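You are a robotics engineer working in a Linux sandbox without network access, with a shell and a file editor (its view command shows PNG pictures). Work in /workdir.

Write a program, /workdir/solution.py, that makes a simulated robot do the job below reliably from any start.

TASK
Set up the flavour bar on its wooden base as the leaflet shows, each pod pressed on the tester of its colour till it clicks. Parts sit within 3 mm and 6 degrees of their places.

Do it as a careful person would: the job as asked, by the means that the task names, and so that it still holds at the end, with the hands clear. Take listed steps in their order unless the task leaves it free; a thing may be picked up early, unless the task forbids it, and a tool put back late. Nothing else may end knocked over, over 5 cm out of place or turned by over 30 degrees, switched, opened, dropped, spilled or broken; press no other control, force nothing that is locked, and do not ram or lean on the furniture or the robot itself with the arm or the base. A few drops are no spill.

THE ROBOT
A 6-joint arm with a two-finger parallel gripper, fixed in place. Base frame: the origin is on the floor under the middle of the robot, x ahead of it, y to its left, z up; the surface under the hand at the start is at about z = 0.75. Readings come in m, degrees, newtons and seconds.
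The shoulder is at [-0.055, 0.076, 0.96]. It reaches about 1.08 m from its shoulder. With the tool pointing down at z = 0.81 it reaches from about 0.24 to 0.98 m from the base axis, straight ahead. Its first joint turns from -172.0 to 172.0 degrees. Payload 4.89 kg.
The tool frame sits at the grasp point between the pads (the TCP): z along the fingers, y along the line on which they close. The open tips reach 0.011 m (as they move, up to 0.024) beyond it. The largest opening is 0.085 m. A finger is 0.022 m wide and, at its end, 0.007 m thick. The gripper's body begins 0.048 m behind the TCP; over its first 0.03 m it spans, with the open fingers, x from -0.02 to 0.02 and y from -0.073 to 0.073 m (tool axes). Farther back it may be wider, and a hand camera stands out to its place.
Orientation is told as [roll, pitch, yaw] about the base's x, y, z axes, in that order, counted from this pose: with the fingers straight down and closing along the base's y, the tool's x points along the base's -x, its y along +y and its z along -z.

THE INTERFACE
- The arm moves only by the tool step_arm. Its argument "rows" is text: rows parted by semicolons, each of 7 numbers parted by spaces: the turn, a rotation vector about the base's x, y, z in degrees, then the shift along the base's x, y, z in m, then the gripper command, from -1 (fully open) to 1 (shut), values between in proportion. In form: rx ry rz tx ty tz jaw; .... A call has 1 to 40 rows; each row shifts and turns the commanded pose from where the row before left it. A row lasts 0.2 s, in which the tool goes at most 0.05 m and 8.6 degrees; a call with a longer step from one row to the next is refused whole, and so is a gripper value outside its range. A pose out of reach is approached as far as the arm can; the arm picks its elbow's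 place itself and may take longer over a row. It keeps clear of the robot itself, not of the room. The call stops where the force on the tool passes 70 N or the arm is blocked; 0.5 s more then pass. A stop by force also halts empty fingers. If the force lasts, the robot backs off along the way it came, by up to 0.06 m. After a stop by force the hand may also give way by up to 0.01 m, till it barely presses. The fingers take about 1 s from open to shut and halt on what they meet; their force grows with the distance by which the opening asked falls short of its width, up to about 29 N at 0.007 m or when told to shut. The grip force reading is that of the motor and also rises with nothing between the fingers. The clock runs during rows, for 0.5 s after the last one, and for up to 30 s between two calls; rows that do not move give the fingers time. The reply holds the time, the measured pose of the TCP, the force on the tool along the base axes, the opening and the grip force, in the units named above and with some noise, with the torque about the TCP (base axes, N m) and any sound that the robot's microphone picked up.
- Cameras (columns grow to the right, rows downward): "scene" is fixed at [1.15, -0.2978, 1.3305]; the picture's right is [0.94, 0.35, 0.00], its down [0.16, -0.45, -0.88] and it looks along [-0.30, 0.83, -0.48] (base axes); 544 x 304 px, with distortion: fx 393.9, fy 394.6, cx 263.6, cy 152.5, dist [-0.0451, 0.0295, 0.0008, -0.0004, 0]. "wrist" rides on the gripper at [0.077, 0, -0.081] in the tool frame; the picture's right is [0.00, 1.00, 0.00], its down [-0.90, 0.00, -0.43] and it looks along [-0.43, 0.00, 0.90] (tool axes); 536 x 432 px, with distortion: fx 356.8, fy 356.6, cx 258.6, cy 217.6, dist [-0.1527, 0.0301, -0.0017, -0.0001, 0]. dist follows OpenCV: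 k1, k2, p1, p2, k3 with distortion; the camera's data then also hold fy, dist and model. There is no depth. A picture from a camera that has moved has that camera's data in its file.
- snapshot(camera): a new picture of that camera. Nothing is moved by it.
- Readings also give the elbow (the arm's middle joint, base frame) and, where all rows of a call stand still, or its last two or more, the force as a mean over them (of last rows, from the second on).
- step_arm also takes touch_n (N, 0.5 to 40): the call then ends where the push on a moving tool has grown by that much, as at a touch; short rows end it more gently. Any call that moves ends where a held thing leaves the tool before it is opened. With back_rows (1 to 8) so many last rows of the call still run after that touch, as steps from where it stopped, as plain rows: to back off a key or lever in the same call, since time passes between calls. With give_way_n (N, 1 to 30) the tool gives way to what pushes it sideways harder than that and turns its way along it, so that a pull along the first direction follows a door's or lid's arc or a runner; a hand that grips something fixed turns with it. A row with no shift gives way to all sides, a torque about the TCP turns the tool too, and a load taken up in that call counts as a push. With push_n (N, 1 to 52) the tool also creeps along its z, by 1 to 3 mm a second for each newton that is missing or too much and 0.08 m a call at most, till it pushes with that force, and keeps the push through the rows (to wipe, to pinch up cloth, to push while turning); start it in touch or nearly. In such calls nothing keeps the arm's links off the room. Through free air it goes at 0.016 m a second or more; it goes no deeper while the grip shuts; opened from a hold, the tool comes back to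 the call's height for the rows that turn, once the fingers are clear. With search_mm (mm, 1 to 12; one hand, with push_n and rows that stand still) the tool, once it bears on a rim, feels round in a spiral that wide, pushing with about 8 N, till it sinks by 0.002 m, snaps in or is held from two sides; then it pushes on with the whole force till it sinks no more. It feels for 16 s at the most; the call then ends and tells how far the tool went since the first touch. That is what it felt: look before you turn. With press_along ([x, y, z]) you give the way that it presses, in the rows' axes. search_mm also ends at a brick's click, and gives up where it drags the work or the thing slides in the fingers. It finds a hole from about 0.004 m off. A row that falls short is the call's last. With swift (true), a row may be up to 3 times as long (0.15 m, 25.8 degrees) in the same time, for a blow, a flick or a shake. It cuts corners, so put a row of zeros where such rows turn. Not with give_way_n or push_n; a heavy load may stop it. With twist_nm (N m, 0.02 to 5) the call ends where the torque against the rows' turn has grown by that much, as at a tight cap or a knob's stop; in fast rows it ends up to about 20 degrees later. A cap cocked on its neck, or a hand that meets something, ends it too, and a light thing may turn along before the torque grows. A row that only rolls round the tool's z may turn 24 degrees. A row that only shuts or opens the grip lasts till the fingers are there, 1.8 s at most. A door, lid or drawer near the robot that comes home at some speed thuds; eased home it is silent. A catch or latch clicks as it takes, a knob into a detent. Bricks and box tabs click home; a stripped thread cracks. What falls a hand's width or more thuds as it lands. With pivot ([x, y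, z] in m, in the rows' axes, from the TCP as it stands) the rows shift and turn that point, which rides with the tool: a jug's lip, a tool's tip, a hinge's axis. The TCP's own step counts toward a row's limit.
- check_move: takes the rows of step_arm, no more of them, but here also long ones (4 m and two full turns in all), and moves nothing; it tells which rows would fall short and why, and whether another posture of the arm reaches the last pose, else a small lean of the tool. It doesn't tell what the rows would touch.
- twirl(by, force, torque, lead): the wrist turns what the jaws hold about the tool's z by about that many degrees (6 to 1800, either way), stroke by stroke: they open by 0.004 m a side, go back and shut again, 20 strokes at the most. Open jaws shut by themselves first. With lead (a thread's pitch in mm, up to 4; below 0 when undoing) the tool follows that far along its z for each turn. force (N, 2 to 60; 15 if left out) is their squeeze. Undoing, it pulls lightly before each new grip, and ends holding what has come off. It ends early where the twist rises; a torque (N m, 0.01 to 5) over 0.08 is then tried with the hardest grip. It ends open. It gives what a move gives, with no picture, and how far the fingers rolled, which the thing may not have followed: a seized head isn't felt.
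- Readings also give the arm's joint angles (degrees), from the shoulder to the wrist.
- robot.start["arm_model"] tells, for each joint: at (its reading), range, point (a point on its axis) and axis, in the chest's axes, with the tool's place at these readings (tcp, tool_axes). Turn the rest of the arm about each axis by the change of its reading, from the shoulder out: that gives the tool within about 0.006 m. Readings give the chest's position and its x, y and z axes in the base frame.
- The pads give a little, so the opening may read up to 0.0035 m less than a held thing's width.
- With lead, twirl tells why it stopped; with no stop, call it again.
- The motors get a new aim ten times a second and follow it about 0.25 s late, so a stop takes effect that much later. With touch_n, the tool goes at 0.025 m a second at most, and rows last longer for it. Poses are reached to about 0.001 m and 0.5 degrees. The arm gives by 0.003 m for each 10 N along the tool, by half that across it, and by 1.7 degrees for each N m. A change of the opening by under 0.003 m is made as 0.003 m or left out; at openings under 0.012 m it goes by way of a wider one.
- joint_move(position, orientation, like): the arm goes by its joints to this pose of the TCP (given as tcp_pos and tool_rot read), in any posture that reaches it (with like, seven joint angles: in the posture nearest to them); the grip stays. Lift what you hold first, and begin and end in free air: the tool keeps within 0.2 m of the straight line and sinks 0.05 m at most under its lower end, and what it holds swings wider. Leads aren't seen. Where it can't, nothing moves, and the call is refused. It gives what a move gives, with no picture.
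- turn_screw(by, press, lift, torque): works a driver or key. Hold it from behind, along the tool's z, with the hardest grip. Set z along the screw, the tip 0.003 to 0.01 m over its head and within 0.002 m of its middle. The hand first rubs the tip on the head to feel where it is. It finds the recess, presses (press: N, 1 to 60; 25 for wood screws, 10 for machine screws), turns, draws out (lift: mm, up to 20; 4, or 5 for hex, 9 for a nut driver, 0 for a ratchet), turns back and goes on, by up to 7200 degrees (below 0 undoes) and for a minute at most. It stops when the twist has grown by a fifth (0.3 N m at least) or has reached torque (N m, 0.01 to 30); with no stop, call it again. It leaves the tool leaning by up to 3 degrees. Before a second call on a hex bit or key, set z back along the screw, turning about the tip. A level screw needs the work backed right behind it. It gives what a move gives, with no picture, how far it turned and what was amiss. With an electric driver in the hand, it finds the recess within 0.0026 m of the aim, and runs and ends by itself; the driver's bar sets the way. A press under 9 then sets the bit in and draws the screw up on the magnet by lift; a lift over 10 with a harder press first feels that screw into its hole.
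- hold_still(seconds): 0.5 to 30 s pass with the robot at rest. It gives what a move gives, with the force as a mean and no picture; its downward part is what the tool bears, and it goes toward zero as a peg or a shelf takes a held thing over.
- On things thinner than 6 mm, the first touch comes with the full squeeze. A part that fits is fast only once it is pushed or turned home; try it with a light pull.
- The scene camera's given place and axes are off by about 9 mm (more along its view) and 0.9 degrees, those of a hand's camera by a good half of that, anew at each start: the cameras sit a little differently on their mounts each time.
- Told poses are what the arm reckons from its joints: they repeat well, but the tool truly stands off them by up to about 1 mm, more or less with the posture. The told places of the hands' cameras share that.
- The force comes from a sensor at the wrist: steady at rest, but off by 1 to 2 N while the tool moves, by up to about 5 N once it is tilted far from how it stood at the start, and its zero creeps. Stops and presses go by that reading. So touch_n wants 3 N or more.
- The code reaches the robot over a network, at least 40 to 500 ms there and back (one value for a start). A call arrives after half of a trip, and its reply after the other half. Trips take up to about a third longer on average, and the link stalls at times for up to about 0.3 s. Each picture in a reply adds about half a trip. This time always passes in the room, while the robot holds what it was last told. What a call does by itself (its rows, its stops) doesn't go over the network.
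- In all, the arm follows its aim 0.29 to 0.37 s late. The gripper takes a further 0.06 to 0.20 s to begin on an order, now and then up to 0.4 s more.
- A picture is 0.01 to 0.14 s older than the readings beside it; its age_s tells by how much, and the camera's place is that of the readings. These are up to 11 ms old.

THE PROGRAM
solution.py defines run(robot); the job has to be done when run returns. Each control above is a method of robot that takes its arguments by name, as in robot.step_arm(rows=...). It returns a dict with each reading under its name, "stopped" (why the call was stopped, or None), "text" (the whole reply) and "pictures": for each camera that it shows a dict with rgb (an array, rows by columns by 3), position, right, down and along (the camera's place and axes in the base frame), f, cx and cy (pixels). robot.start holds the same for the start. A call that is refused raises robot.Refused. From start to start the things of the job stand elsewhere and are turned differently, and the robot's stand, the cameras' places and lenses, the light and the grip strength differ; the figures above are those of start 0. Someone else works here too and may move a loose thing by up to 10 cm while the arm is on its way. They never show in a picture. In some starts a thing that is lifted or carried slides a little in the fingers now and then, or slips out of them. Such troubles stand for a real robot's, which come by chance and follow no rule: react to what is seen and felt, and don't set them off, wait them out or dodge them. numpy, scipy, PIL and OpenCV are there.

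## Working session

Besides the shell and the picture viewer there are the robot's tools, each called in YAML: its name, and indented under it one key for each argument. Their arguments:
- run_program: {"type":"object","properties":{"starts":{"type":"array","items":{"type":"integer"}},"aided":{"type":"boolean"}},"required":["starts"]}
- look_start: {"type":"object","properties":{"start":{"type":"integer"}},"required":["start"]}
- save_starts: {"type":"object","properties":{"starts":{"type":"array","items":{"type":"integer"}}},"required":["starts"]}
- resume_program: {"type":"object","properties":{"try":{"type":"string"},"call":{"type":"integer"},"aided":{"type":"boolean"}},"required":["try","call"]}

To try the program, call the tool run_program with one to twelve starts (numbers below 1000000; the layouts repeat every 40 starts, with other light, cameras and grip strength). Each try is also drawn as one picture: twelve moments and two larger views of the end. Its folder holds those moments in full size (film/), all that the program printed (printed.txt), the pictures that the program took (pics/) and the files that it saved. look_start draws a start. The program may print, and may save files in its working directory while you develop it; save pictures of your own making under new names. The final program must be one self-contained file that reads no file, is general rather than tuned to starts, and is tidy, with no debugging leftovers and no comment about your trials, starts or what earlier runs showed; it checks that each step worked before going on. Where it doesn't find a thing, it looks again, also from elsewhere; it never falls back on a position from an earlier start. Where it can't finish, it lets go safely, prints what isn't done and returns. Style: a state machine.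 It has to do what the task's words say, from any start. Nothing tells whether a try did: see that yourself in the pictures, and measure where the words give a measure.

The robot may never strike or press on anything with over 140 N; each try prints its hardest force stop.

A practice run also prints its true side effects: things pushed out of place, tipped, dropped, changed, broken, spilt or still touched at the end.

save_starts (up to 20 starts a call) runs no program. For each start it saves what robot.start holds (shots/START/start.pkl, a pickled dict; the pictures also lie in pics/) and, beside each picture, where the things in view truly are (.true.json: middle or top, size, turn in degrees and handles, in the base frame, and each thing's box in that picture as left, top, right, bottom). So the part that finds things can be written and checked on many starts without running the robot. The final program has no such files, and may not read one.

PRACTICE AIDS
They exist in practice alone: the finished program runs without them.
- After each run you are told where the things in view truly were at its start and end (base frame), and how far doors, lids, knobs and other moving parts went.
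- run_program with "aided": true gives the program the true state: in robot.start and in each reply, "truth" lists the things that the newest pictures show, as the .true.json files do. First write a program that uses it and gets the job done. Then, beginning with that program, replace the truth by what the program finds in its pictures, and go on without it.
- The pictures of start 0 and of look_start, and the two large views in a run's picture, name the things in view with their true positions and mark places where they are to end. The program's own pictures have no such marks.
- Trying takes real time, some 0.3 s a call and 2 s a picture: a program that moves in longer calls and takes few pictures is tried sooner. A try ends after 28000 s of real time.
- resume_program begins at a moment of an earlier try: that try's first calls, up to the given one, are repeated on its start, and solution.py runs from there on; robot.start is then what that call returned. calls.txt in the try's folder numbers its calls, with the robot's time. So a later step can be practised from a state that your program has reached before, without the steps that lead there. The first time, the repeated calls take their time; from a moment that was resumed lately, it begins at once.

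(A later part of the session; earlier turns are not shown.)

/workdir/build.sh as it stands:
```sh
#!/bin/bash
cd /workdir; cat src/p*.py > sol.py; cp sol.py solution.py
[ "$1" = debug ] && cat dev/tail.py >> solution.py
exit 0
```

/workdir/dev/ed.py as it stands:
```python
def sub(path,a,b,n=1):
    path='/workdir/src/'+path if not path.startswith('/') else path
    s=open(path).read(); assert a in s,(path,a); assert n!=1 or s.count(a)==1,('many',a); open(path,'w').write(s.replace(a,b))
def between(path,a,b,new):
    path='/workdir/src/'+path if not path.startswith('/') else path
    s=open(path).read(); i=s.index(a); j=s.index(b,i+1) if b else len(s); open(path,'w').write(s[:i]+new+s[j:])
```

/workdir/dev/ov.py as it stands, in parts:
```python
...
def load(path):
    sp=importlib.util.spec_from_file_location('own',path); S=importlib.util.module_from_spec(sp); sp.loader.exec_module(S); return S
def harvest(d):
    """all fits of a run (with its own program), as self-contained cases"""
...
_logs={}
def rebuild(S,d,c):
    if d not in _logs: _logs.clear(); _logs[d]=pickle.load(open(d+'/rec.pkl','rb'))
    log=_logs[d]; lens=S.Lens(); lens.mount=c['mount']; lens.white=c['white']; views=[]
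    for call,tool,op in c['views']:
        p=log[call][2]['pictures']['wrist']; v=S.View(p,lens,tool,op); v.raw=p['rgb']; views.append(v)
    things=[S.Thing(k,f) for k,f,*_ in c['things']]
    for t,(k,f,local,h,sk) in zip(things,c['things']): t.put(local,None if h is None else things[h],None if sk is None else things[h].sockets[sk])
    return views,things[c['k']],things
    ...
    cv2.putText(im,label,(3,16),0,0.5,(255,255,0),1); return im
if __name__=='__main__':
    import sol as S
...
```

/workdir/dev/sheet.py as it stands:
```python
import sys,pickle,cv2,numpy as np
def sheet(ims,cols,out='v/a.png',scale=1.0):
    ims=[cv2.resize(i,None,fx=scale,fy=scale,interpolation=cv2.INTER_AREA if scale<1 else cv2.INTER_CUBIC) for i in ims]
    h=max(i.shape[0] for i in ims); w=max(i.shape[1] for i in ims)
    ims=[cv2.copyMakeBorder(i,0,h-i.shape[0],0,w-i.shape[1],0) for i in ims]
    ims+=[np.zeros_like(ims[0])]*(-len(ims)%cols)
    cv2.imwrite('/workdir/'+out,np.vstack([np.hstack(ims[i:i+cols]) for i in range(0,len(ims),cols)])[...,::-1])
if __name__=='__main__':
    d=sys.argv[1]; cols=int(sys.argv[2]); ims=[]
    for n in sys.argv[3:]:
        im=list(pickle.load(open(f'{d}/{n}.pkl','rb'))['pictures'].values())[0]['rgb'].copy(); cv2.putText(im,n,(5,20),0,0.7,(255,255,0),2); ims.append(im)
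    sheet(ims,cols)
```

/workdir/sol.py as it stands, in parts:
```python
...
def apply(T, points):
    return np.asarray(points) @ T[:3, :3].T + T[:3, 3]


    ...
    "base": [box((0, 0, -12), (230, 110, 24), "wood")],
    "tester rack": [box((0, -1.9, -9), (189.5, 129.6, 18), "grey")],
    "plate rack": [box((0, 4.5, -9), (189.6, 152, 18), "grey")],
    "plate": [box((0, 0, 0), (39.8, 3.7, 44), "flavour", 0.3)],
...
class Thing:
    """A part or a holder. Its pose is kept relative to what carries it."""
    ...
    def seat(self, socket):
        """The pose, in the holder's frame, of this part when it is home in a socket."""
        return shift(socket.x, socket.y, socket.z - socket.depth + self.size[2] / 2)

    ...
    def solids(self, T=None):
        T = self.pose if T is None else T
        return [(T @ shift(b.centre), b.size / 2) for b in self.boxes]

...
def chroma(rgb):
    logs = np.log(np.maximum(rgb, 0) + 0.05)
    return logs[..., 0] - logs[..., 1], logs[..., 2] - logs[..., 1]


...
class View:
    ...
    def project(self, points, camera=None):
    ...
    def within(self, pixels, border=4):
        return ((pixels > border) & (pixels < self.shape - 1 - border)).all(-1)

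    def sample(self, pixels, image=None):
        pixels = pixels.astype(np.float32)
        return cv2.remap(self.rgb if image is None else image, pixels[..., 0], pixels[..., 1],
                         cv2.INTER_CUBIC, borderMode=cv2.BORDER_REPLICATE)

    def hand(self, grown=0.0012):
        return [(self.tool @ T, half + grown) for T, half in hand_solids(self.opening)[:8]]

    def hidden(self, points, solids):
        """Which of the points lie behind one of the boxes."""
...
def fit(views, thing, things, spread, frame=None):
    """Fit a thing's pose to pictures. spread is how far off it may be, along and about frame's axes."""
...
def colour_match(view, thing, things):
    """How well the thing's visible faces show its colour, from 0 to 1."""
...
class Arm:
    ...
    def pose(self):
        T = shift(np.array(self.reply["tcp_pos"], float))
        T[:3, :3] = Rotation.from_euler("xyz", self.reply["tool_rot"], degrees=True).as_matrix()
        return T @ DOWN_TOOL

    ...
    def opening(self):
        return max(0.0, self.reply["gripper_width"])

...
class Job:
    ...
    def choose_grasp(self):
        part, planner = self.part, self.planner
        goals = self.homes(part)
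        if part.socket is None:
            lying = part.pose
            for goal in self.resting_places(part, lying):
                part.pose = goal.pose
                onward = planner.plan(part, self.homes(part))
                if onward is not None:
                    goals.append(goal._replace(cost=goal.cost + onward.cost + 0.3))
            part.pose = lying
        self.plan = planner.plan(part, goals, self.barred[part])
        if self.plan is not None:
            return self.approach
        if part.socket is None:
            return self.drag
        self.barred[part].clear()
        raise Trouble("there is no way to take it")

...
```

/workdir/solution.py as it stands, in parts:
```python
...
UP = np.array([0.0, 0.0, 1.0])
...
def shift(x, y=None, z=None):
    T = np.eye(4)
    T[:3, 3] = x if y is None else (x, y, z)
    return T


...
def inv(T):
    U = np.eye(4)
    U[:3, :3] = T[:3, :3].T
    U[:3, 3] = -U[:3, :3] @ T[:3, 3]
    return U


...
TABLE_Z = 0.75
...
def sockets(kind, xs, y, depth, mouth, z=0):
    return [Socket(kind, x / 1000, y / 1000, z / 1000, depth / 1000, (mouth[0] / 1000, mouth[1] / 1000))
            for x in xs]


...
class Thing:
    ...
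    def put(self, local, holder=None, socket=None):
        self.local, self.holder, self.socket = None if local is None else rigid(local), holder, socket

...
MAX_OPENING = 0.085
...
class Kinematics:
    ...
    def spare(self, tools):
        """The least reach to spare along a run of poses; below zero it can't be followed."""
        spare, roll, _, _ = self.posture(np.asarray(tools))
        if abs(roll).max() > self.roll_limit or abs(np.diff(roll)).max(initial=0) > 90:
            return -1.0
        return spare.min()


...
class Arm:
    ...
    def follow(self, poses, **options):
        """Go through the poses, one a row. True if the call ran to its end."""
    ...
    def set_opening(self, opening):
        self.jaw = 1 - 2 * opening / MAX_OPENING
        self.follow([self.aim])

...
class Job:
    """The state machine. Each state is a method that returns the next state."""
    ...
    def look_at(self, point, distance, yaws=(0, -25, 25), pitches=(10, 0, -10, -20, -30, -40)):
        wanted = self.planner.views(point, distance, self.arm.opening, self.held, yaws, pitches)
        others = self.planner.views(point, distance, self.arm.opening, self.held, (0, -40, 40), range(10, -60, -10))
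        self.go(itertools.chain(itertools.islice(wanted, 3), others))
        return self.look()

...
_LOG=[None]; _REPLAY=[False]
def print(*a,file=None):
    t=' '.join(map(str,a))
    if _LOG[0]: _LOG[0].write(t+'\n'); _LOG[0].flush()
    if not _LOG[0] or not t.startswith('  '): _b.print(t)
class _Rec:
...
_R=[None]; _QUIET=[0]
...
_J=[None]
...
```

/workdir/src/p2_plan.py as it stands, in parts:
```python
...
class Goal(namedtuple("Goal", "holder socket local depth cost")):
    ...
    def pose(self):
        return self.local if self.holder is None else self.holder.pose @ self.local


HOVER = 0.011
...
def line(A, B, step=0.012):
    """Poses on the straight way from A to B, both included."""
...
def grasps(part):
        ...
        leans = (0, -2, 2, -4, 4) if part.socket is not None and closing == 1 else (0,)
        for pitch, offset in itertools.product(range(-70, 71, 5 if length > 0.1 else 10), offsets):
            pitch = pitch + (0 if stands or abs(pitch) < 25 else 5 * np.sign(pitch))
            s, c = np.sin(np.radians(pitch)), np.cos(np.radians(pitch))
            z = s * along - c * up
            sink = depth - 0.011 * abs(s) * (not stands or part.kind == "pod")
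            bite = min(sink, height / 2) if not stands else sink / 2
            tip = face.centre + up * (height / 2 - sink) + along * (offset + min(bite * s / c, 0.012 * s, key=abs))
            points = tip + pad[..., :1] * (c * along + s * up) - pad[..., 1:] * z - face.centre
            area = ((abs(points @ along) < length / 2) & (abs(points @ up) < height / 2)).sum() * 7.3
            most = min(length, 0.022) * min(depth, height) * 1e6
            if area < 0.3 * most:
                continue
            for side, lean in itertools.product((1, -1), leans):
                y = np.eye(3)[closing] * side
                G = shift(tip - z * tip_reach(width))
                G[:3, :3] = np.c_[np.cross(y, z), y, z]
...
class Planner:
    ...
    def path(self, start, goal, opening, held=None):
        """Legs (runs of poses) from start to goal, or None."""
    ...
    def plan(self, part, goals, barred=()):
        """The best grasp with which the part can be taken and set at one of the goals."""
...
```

View /workdir/v/a.png

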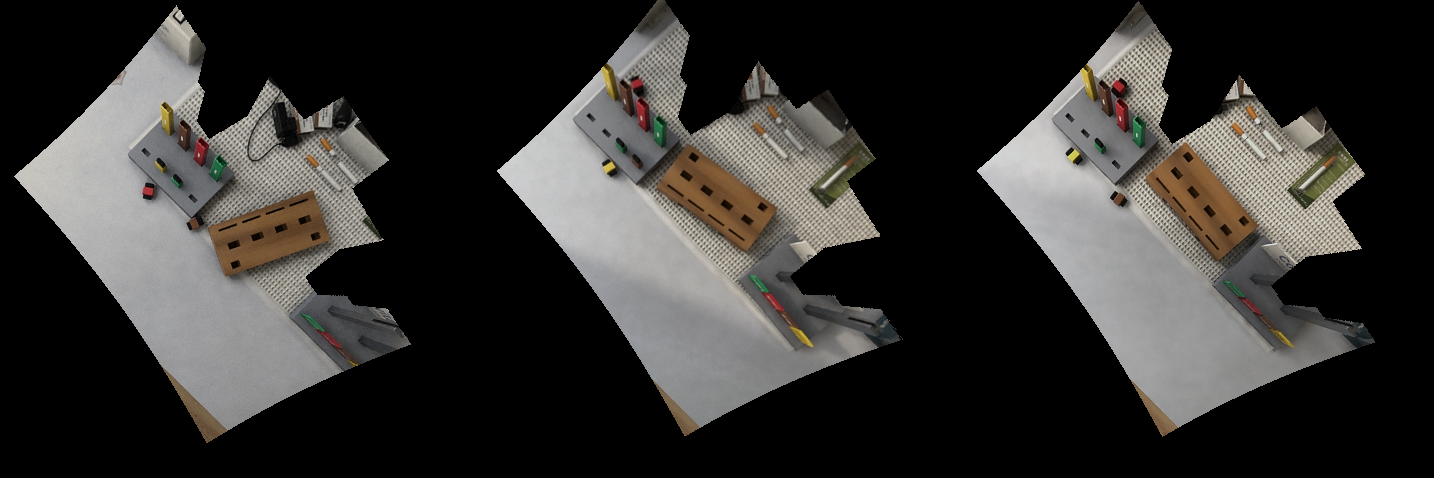

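View /workdir/v/b.png

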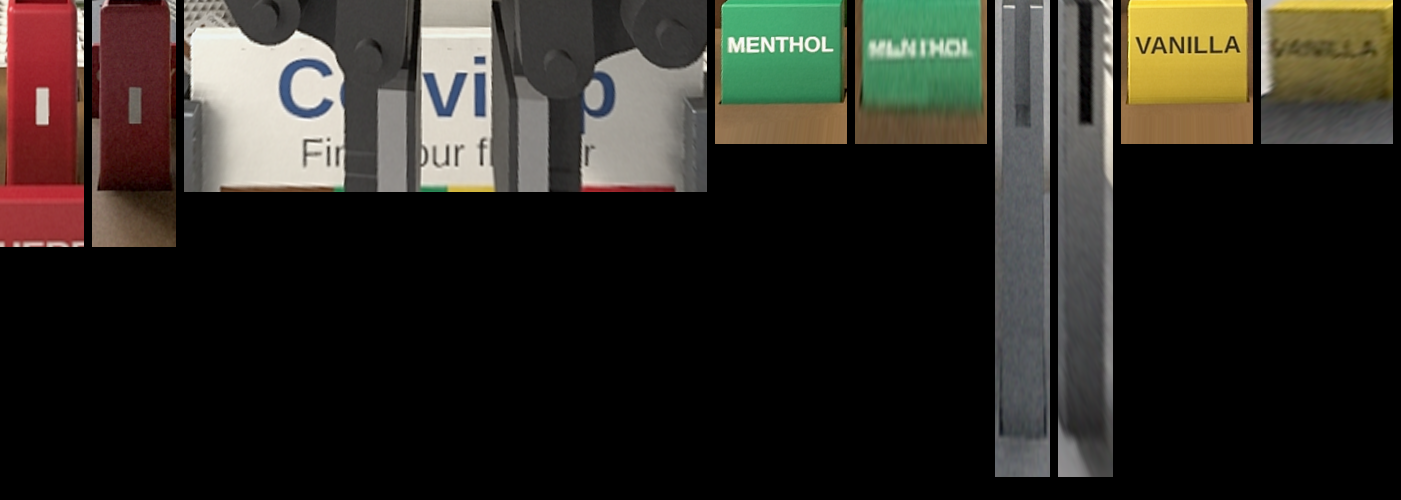

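```bash
cd /workdir/dev; export OMP_NUM_THREADS=1
python3 - <<'E'
from ed import *
sub('p2_plan.py',"            points = tip + pad","            tip[closing] = 0.0\n            points = tip + pad")
E
cat > droptest.py <<'E'


class DropTest(Job):
    rng=np.random.default_rng()
    def next_part(self):
        if not hasattr(self,'todo'):
            P=self.scene.parts; r=self.rng; self.cases=[]
            pl=list(r.permutation(4)); te=list(r.permutation(4)+4)
            self.todo=[P[k] for k in pl+te]+[p for p in P if p.kind=='pod' and p.known]+P[12:]
            self.drop={P[k] for k in pl[2:]+te[2:]+[8,9,10,11,12,13,14]}
        if not self.todo or self.arm.reply['clock']>1300: return None
        self.part=self.todo.pop(0)
        if self.part.kind=='pod' and self.places[self.part][0] not in self.done:
            self.places[self.part]=self.places[next(p for p in self.scene.parts if p.kind=='pod' and self.places[p][0] in self.done)]
        return self.locate
    def search(self): return self.next_part
    def judge(self): self.done.add(self.part); return self.next_part
    def carry(self):
        part,arm=self.part,self.arm
        if part not in self.drop: return Job.carry(self)
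        g=self.plan.goal; home=g.pose@inv(part.local)
        for rise in (0.07,0.04,0):
            legs=self.planner.path(arm.aim,shift(UP*(g.depth+HOVER+rise))@home,arm.opening,part)
            if legs and self.planner.kin.spare([legs[-1][-1]])>0: break
        poses=[T for leg in legs for T in leg[1:]]; k=int(self.rng.integers(1,len(poses)+1))
        arm.follow(poses[:k]); at=(arm.pose@part.local)[:3,3]; part.put(None)
        arm.jaw=1-2*(self.plan.opening+0.01)/MAX_OPENING; arm.follow([arm.aim]+poses[k:k+2]); arm.follow(line(arm.aim,shift(-0.03,-0.02,0.04)@arm.aim)[1:]); arm.set_opening(0.0)
        point=np.r_[at[:2],TABLE_Z+0.02]; idx=[]
        for yaws,pitches in (((0,-25,25),(10,0,-10)),((60,40,20),(-10,0,-20)),((-60,-40,-20),(-10,0,-20))):
            self.look_at(point,0.33,yaws,pitches); idx.append(len(_R[0].log)-1)
        name={'post':'grooved post','header':'header board'}.get(part.name,part.name)
        truth=[t for i in idx for t in (lambda x:x['things'] if isinstance(x,dict) else x)(_R[0].log[i][2].get('truth',[])) if t['name']==name]
        old=[np.array(c['truth']['centre']) for c in self.cases if c['name']==part.name and c['truth']]+[t.pose[:3,3] for t in self.scene.parts if t.known and t.name==part.name]
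        truth=[t for t in truth if all(np.linalg.norm(t['centre']-o)>0.01 for o in old)]
        if truth:
            for yaws,pitches in (((0,-25,25),(20,10,0,-10)),((75,50,25),(-15,-5,-25)),((-75,-50,-25),(-15,-5,-25))):
                self.look_at(np.array(truth[0]['centre']),0.15+0.8*part.size.max(),yaws,pitches); idx.append(len(_R[0].log)-1)
        things=self.scene.things
        st=[(t.kind,t.flavour,t.local,None if t.holder is None else things.index(t.holder),None if t.socket is None else t.holder.sockets.index(t.socket)) for t in things]
        self.cases.append(dict(name=part.name,at=at,idx=idx,truth=truth[0] if truth else None,things=st,k=things.index(part),mount=self.scene.lens.mount,white=self.scene.lens.white))
        _pickle.dump(self.cases,open('drops.pkl','wb'))
        return self.next_part
_run=run
def run(robot):
    global Job
    _Job=Job
    DropTest.carry.__globals__['_Base']=Job
    class J(DropTest): pass
    _LOG[0]=open('trace.txt','w'); r=_R[0]=_Rec(robot)
    try: _J[0]=J(r); _J[0].run()
    except Exception: print(_tb.format_exc())
    finally: _pickle.dump(r.log,open('rec.pkl','wb'))
E
cd ..; ./build.sh debug; cat dev/droptest.py >> solution.py; python3 -c "import solution"
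```

```text
(no output)
```

run_program:
  starts: [41,44,55,62]
  aided: true

```text
start 41: the program ran to its end; ended at 754 s after 385 calls; force stops 0; side effects: none; picture: runs/012_start41/film.png
truly, at the start (base frame, m): flavour bar base middle [0.691, 0.302, 0.764], turned -150.0 degrees; tobacco plate middle [0.892, 0.129, 0.78], turned -45.0 degrees; tobacco tester middle [0.57, 0.564, 0.796], turned -45.0 degrees; menthol plate middle [0.827, 0.194, 0.78], turned -45.0 degrees; menthol tester middle [0.635, 0.499, 0.796], turned -45.0 degrees; vanilla plate middle [0.925, 0.096, 0.78], turned -45.0 degrees; vanilla tester middle [0.537, 0.597, 0.796], turned -45.0 degrees; cherry plate middle [0.86, 0.161, 0.78], turned -45.0 degrees; cherry tester middle [0.602, 0.532, 0.796], turned -45.0 degrees; grooved post middle [0.88, 0.213, 0.834], turned -45.0 degrees; grooved post middle [0.944, 0.149, 0.834], turned -45.0 degrees; header board middle [0.954, 0.223, 0.788], turned -45.0 degrees; tobacco pod middle [0.589, 0.397, 0.758], turned -112.0 degrees; menthol pod middle [0.555, 0.484, 0.781], turned -45.0 degrees; vanilla pod middle [0.523, 0.517, 0.781], turned -45.0 degrees; cherry pod middle [0.538, 0.434, 0.756], turned -151.0 degrees
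truly, at the end (base frame, m): flavour bar base middle [0.691, 0.302, 0.764], turned -150.0 degrees; tobacco plate middle [0.738, 0.375, 0.787], turned -151.0 degrees; tobacco tester middle [0.57, 0.564, 0.796], turned -45.0 degrees; menthol plate middle [0.694, 0.348, 0.786], turned -150.0 degrees; menthol tester middle [0.712, 0.316, 0.798], turned -150.0 degrees; vanilla plate middle [0.85, 0.095, 0.754], turned -6.0 degrees; vanilla tester middle [0.679, 0.412, 0.765], turned 138.0 degrees; cherry plate middle [0.598, 0.253, 0.776], turned -52.0 degrees; cherry tester middle [0.604, 0.337, 0.756], turned -70.0 degrees; grooved post middle [0.648, 0.222, 0.852], turned -143.0 degrees; grooved post middle [0.84, 0.078, 0.769], turned -82.0 degrees; header board middle [0.721, 0.263, 0.806], turned -143.0 degrees; tobacco pod middle [0.591, 0.398, 0.758], turned -115.0 degrees; menthol pod middle [0.621, 0.412, 0.77], turned -88.0 degrees; vanilla pod middle [0.582, 0.455, 0.783], turned 134.0 degrees; tester holder middle [0.564, 0.525, 0.762], turned -45.0 degrees
tobacco tester: it sticks on the way in
tobacco tester: it does not go in
tobacco tester: it sticks on the way in
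Not done: tobacco plate, vanilla plate, cherry plate, tobacco tester, vanilla tester, cherry tester, tobacco pod, menthol pod, vanilla pod, cherry pod, post, post, header

start 44: the program ran to its end; ended at 515 s after 288 calls; force stops 0; side effects: none; picture: runs/012_start44/film.png
truly, at the start (base frame, m): flavour bar base middle [0.749, 0.363, 0.764], turned 38.0 degrees; tobacco plate middle [0.857, 0.164, 0.78], turned -45.0 degrees; tobacco tester middle [0.535, 0.6, 0.796], turned -45.0 degrees; menthol plate middle [0.792, 0.229, 0.78], turned -45.0 degrees; menthol tester middle [0.6, 0.535, 0.796], turned -45.0 degrees; vanilla plate middle [0.89, 0.132, 0.78], turned -45.0 degrees; vanilla tester middle [0.502, 0.632, 0.796], turned -45.0 degrees; cherry plate middle [0.824, 0.197, 0.78], turned -45.0 degrees; cherry tester middle [0.567, 0.567, 0.796], turned -45.0 degrees; grooved post middle [0.845, 0.248, 0.834], turned -45.0 degrees; grooved post middle [0.909, 0.185, 0.834], turned -45.0 degrees; header board middle [0.919, 0.258, 0.788], turned -45.0 degrees; tobacco pod middle [0.496, 0.479, 0.756], turned -130.0 degrees; menthol pod middle [0.457, 0.512, 0.756], turned 83.0 degrees; vanilla pod middle [0.487, 0.552, 0.781], turned -45.0 degrees; cherry pod middle [0.609, 0.605, 0.759], turned -143.0 degrees
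truly, at the end (base frame, m): flavour bar base middle [0.749, 0.363, 0.764], turned 38.0 degrees; tobacco plate middle [0.667, 0.228, 0.77], turned 20.0 degrees; tobacco tester middle [0.57, 0.51, 0.777], turned 23.0 degrees; menthol plate middle [0.755, 0.309, 0.798], turned 33.0 degrees; menthol tester middle [0.729, 0.345, 0.798], turned 38.0 degrees; vanilla plate middle [0.793, 0.347, 0.786], turned 38.0 degrees; vanilla tester middle [0.721, 0.424, 0.792], turned 23.0 degrees; cherry plate middle [0.834, 0.379, 0.787], turned 38.0 degrees; cherry tester middle [0.81, 0.409, 0.799], turned 38.0 degrees; grooved post middle [0.793, 0.447, 0.835], turned -142.0 degrees; grooved post middle [0.823, 0.107, 0.757], turned 33.0 degrees; header board middle [0.9, 0.473, 0.768], turned -157.0 degrees; tobacco pod middle [0.496, 0.479, 0.756], turned -130.0 degrees; menthol pod middle [0.457, 0.512, 0.756], turned 83.0 degrees; vanilla pod middle [0.691, 0.376, 0.793], turned -129.0 degrees; cherry pod middle [0.609, 0.605, 0.759], turned -143.0 degrees
Not done: tobacco plate, menthol plate, tobacco tester, vanilla tester, tobacco pod, menthol pod, vanilla pod, cherry pod, post, post, header

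start 55: the program ran to its end; ended at 512 s after 293 calls; force stops 0; side effects: none; picture: runs/012_start55/film.png
truly, at the start (base frame, m): flavour bar base middle [0.712, 0.474, 0.764], turned 58.0 degrees; tobacco plate middle [0.89, 0.267, 0.78], turned -49.0 degrees; tobacco tester middle [0.57, 0.706, 0.796], turned -45.0 degrees; menthol plate middle [0.829, 0.337, 0.78], turned -49.0 degrees; menthol tester middle [0.635, 0.641, 0.796], turned -45.0 degrees; vanilla plate middle [0.92, 0.233, 0.78], turned -49.0 degrees; vanilla tester middle [0.537, 0.738, 0.796], turned -45.0 degrees; cherry plate middle [0.86, 0.302, 0.78], turned -49.0 degrees; cherry tester middle [0.602, 0.673, 0.796], turned -45.0 degrees; grooved post middle [0.883, 0.352, 0.834], turned -49.0 degrees; grooved post middle [0.943, 0.284, 0.834], turned -49.0 degrees; header board middle [0.958, 0.357, 0.788], turned -49.0 degrees; tobacco pod middle [0.588, 0.593, 0.781], turned -45.0 degrees; menthol pod middle [0.651, 0.573, 0.759], turned -7.0 degrees; vanilla pod middle [0.603, 0.535, 0.759], turned -89.0 degrees; cherry pod middle [0.531, 0.582, 0.756], turned -137.0 degrees
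truly, at the end (base frame, m): flavour bar base middle [0.712, 0.474, 0.764], turned 58.0 degrees; tobacco plate middle [0.704, 0.387, 0.785], turned 58.0 degrees; tobacco tester middle [0.671, 0.407, 0.797], turned 58.0 degrees; menthol plate middle [0.757, 0.366, 0.755], turned 19.0 degrees; menthol tester middle [0.699, 0.586, 0.765], turned 60.0 degrees; vanilla plate middle [0.795, 0.284, 0.752], turned -41.0 degrees; vanilla tester middle [0.615, 0.558, 0.792], turned 19.0 degrees; cherry plate middle [0.787, 0.518, 0.787], turned 58.0 degrees; cherry tester middle [0.755, 0.539, 0.799], turned 57.0 degrees; grooved post middle [0.831, 0.405, 0.83], turned -65.0 degrees; grooved post middle [0.886, 0.396, 0.811], turned 148.0 degrees; header board middle [0.959, 0.358, 0.788], turned -49.0 degrees; menthol pod middle [0.647, 0.564, 0.759], turned -3.0 degrees; vanilla pod middle [0.603, 0.535, 0.759], turned -89.0 degrees; cherry pod middle [0.531, 0.582, 0.756], turned -137.0 degrees; sign holder middle [0.916, 0.321, 0.762], turned -49.0 degrees
cherry plate: it does not go in
tobacco pod: the fingers met something
header: the fingers did not close on it
Not done: menthol plate, vanilla plate, menthol tester, vanilla tester, tobacco pod, menthol pod, vanilla pod, cherry pod, post, post, header

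start 62: the program ran to its end; ended at 549 s after 325 calls; force stops 0; side effects: none; picture: runs/012_start62/film.png
truly, at the start (base frame, m): flavour bar base middle [0.689, 0.449, 0.765], turned 36.0 degrees; tobacco plate middle [0.859, 0.17, 0.78], turned -51.0 degrees; tobacco tester middle [0.535, 0.6, 0.796], turned -45.0 degrees; menthol plate middle [0.801, 0.242, 0.78], turned -51.0 degrees; menthol tester middle [0.6, 0.535, 0.796], turned -45.0 degrees; vanilla plate middle [0.888, 0.134, 0.78], turned -51.0 degrees; vanilla tester middle [0.502, 0.632, 0.796], turned -45.0 degrees; cherry plate middle [0.83, 0.206, 0.78], turned -51.0 degrees; cherry tester middle [0.567, 0.567, 0.796], turned -45.0 degrees; grooved post middle [0.855, 0.255, 0.834], turned -51.0 degrees; grooved post middle [0.912, 0.185, 0.834], turned -51.0 degrees; header board middle [0.93, 0.257, 0.788], turned -51.0 degrees; tobacco pod middle [0.499, 0.478, 0.756], turned 56.0 degrees; menthol pod middle [0.52, 0.52, 0.781], turned -45.0 degrees; vanilla pod middle [0.487, 0.552, 0.781], turned -45.0 degrees; cherry pod middle [0.418, 0.548, 0.756], turned -165.0 degrees
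truly, at the end (base frame, m): flavour bar base middle [0.689, 0.449, 0.765], turned 36.0 degrees; tobacco plate middle [0.649, 0.371, 0.787], turned 36.0 degrees; tobacco tester middle [0.535, 0.543, 0.81], turned -27.0 degrees; menthol plate middle [0.691, 0.401, 0.787], turned 37.0 degrees; menthol tester middle [0.656, 0.45, 0.816], turned 23.0 degrees; vanilla plate middle [0.815, 0.112, 0.752], turned -22.0 degrees; vanilla tester middle [0.711, 0.463, 0.799], turned 37.0 degrees; cherry plate middle [0.792, 0.312, 0.755], turned 5.0 degrees; cherry tester middle [0.753, 0.493, 0.799], turned 36.0 degrees; grooved post middle [0.704, 0.356, 0.83], turned -103.0 degrees; grooved post middle [0.875, 0.385, 0.762], turned -78.0 degrees; header board middle [0.858, 0.272, 0.773], turned -36.0 degrees; tobacco pod middle [0.499, 0.478, 0.756], turned 56.0 degrees; menthol pod middle [0.592, 0.498, 0.788], turned -81.0 degrees; vanilla pod middle [0.481, 0.502, 0.767], turned -42.0 degrees; cherry pod middle [0.418, 0.548, 0.756], turned -165.0 degrees
Not done: vanilla plate, cherry plate, tobacco tester, menthol tester, tobacco pod, menthol pod, vanilla pod, cherry pod, post, post, header
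```

```bash
cd /workdir/dev; export OMP_NUM_THREADS=1
cat > drops.py <<'E'
from ov import *
import glob
def cases():
    return [(d,c) for d in sorted(glob.glob('/workdir/runs/012_*')) for c in pickle.load(open(d+'/drops.pkl','rb'))]
from scipy.spatial.transform import Rotation as Rot
def build(S,d,c):
    import ov
    if d not in ov._logs: ov._logs.clear(); ov._logs[d]=pickle.load(open(d+'/rec.pkl','rb'))
    log=ov._logs[d]; vs=[]
    for i in c['idx']:
        r=log[i-1][2]; T=S.shift(np.array(r['tcp_pos'])); T[:3,:3]=Rot.from_euler('xyz',r['tool_rot'],degrees=True).as_matrix(); vs.append((i,T@S.DOWN_TOOL,r['gripper_width']))
    return rebuild(S,d,dict(c,views=vs))
if __name__=='__main__':
    import sol as S
    ims=[]
    for n,(d,c) in enumerate(cases()):
        views,t,things=build(S,d,c); tr=c['truth']
        if tr is None: print(n,c['name'],'no truth'); continue
        print(n,c['name'],'h%d d%d'%((c['at'][2]-0.75)*1e3,np.linalg.norm(c['at'][:2]-tr['centre'][:2])*1e3),'z',tr['centre'][2],'tilt',tr['tilt'],end=' | ')
        v=views[3]; px=v.project(np.array(tr['centre'])); z=0.9; M=np.array([[z,0,110-z*px[0]],[0,z,110-z*px[1]]]); im=cv2.warpAffine(v.raw,M,(220,220)); cv2.putText(im,'%d %s'%(n,c['name']),(3,14),0,0.45,(0,0,255),1); ims.append(im)
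    sheet(ims,8)
E
python3 drops.py
```

```text
0 cherry plate h123 d55 z 0.776 tilt 91 | 1 vanilla plate h146 d30 z 0.754 tilt 88 | 2 cherry tester h90 d1 z 0.81 tilt 0 | 3 vanilla tester h132 d123 z 0.765 tilt 90 | 4 menthol pod h109 d0 z 0.77 tilt 0 | 5 vanilla pod h83 d23 z 0.787 tilt 71 | 6 post h119 d0 z 0.848 tilt 0 | 7 post h178 d1 z 0.852 tilt 1 | 8 header h258 d1 z 0.806 tilt 3 | 9 tobacco plate h123 d76 z 0.77 tilt 90 | 10 menthol plate h124 d3 z 0.798 tilt 1 | 11 tobacco tester h81 d8 z 0.81 tilt 0 | 12 vanilla tester h133 d0 z 0.792 tilt 0 | 13 vanilla pod h165 d1 z 0.793 tilt 1 | 14 post h145 d105 z 0.757 tilt 90 | 15 post h185 d1 z 0.835 tilt 1 | 16 header h235 d174 z 0.768 tilt 88 | 17 menthol plate h102 d33 z 0.755 tilt 92 | 18 vanilla plate h89 d18 z 0.752 tilt 90 | 19 vanilla tester h132 d2 z 0.792 tilt 0 | 20 menthol tester h102 d43 z 0.765 tilt 90 | 21 post h141 d6 z 0.848 tilt 0 | 22 post h147 d2 z 0.83 tilt 0 | 23 vanilla plate h150 d22 z 0.772 tilt 0 | 24 cherry plate h104 d18 z 0.775 tilt 1 | 25 tobacco tester h129 d1 z 0.81 tilt 0 | 26 menthol tester h134 d1 z 0.816 tilt 0 | 27 menthol pod h104 d0 z 0.788 tilt 0 | 28 vanilla pod h65 d49 z 0.767 tilt 152 | 29 post h155 d0 z 0.83 tilt 0 | 30 post h143 d95 z 0.762 tilt 90 | 31 header h100 d34 z 0.773 tilt 90 | 
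```

View /workdir/v/a.png

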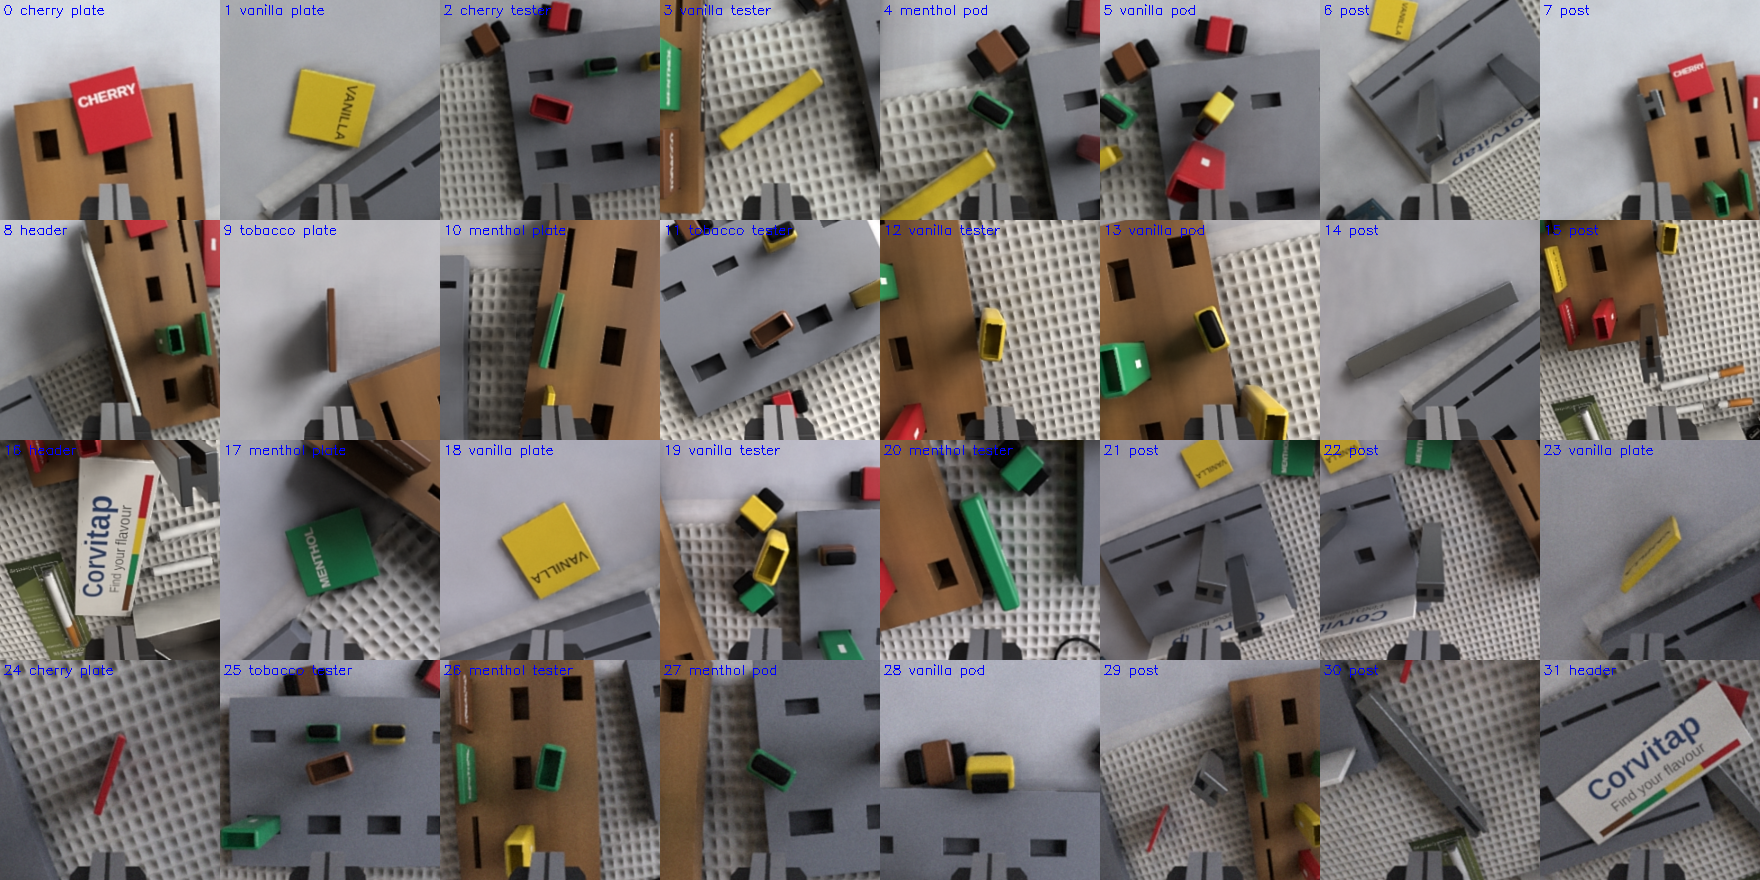

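```bash
cd /workdir/dev; export OMP_NUM_THREADS=1; cat > roc.py <<'E'
"""roc.py: scores of part fits where the part is (recorded) and where it is not (an empty socket)"""
from ov import *
import sol as S, collections
rng=np.random.default_rng(0); P=collections.defaultdict(list); N=collections.defaultdict(list); low=[]
for d in ('../runs/010_start12','../runs/011_start39','../runs/011_start25','../runs/011_start8'):
    for c in harvest(d):
        if c['quiet'] or c['state'] not in('locate','approach','check','review') or c['name'] in('base','tester rack','plate rack'): continue
        views,t,things=rebuild(S,d,c)
        if t.socket is None or (d.endswith('t8') and t.kind=='post' and c['call']>407): continue
        def go(t):
            t.local=t.seat(t.socket); r=S.fit(views,t,things,c['spread'],t.pose@S.shift(0,0,0.006-t.size[2]/2)); t.pose=r.pose; return r.score,r.count,S.colour_match(views[-1],t,things)
        r=go(t); key=t.kind+('T' if t.flavour=='tobacco' else '')
        if r[1]>=15: P[key].append(r); low+=[(d[-2:],c['call'],t.name,round(r[0],2))]*(r[0]<0.45)
        free=[(h,s) for h in things if h.known and h.root is t.root for s in h.sockets if s.kind==t.kind and s not in [x.socket for x in things if x.holder is h]]
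        if free:
            h,s=free[rng.integers(len(free))]; u=S.Thing(t.kind,t.flavour); u.put(u.seat(s),h,s); things.append(u); r=go(u)
            if r[1]>=15: N[key].append(r)
for k in sorted(P):
    p,n=np.array(P[k]),np.array(N[k]+[(0,0,0)])
    print('%-8s pos n%d'%(k,len(p)),np.percentile(p[:,0],[0,10,50]).round(2),'col',np.percentile(p[:,2],[0,10,50]).round(2),'| neg n%d'%len(n),np.percentile(n[:,0],[50,90,100]).round(2),'col',np.percentile(n[:,2],[50,90,100]).round(2))
print(low)
E
cd ..; ./build.sh; cd dev; python3 roc.py; python3 - <<'E'
from ov import *
import sol as S
for d in ('../runs/010_start12','../runs/011_start39','../runs/011_start25','../runs/011_start8'):
    U={'tobacco':[],'wood':[],'grey':[],'post':[]}
    for c in [c for c in harvest(d) if c['state'] in('check','review','locate') and c['name'] in('base','plate rack') and not c['quiet']][::3]:
        views,t,things=rebuild(S,d,c); v=views[0]; sol=[(P,h-0.0003) for o in things if o.known for P,h in o.solids()]+v.hand()
        for o in things:
            key='post' if o.kind=='post' else o.boxes[0].look if o.boxes else None
            if o.known and key in U:
                b=o.boxes[0]; q=np.random.uniform(-.8,.8,(60,3)); q[np.arange(60),np.random.randint(0,3,60)]=np.random.choice([-1,1],60); w=S.apply(o.pose,b.centre+q*b.size/2); px=v.project(w); ok=v.within(px)&~v.hidden(w,sol)
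                if ok.any(): U[key].append(v.sample(px[ok][None])[0])
    for k in U:
        x=np.concatenate(U[k]); u,w=S.chroma(x); print(d[-2:],k,'hue',np.percentile(np.degrees(np.arctan2(w,u)),[10,50,90]).round(),'len',np.percentile(np.hypot(u,w),[10,50,90]).round(2),'light',np.percentile(x.mean(1),[10,50,90]).round(2))
E
```

```text
header   pos n23 [0.41 0.43 0.63] col [0.58 0.69 0.8 ] | neg n1 [0. 0. 0.] col [0. 0. 0.]
plate    pos n54 [0.54 0.66 0.89] col [0.38 0.57 0.78] | neg n40 [0.   0.18 0.55] col [0.   0.06 0.31]
plateT   pos n15 [0.45 0.48 0.67] col [0.68 0.7  0.82] | neg n3 [0.63 0.68 0.69] col [0.81 0.82 0.82]
pod      pos n41 [0.43 0.49 0.73] col [0.45 0.67 0.8 ] | neg n31 [0.02 0.13 0.31] col [0.   0.   0.04]
podT     pos n10 [0.5  0.62 0.75] col [0.46 0.71 0.83] | neg n5 [0.   0.09 0.14] col [0.   0.19 0.21]
post     pos n30 [0.5  0.65 0.77] col [0.36 0.56 0.87] | neg n11 [0.11 0.22 0.25] col [0.74 0.8  0.85]
tester   pos n51 [0.53 0.75 0.9 ] col [0.03 0.67 0.82] | neg n33 [0.07 0.14 0.16] col [0.   0.15 0.29]
testerT  pos n17 [0.61 0.63 0.74] col [0.25 0.42 0.79] | neg n4 [0.15 0.2  0.21] col [0.77 0.8  0.81]
[('12', 367, 'cherry pod', 0.43), ('12', 369, 'cherry pod', 0.45), ('25', 546, 'header', 0.41), ('25', 552, 'header', 0.44), ('25', 558, 'header', 0.44), ('25', 564, 'header', 0.44), ('25', 570, 'header', 0.42), ('25', 576, 'header', 0.43), ('25', 582, 'header', 0.45)]
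12 tobacco hue [-54. -45. -31.] len [0.27 0.56 0.73] light [0.13 0.28 0.42]
12 wood hue [-60. -52. -35.] len [0.07 0.46 0.56] light [0.19 0.4  0.69]
12 grey hue [-23. 113. 134.] len [0.04 0.07 0.1 ] light [0.24 0.53 0.69]
12 post hue [-95.  96. 147.] len [0.02 0.07 0.14] light [0.29 0.42 0.67]
39 tobacco hue [-57. -45. -36.] len [0.31 0.57 0.7 ] light [0.2  0.37 0.57]
39 wood hue [-57. -52. -45.] len [0.12 0.33 0.58] light [0.19 0.41 0.67]
39 grey hue [-74.  50. 126.] len [0.01 0.02 0.21] light [0.23 0.44 0.74]
39 post hue [-86. -32. 145.] len [0.02 0.04 0.36] light [0.17 0.35 0.58]
25 tobacco hue [-49. -41. -18.] len [0.21 0.54 0.67] light [0.04 0.28 0.42]
25 wood hue [-62. -53. -45.] len [0.31 0.49 0.59] light [0.22 0.28 0.58]
25 grey hue [-37. 108. 146.] len [0.02 0.04 0.08] light [0.3 0.6 0.8]
25 post hue [-117.   49.  153.] len [0.02 0.05 0.12] light [0.28 0.41 0.71]
t8 tobacco hue [-58. -43. -31.] len [0.35 0.54 0.69] light [0.15 0.34 0.47]
t8 wood hue [-58. -51. -43.] len [0.14 0.4  0.58] light [0.24 0.36 0.59]
t8 grey hue [-60. -28.  96.] len [0.01 0.03 0.32] light [0.16 0.58 0.74]
t8 post hue [-87.  27. 143.] len [0.01 0.04 0.08] light [0.28 0.45 0.66]
```

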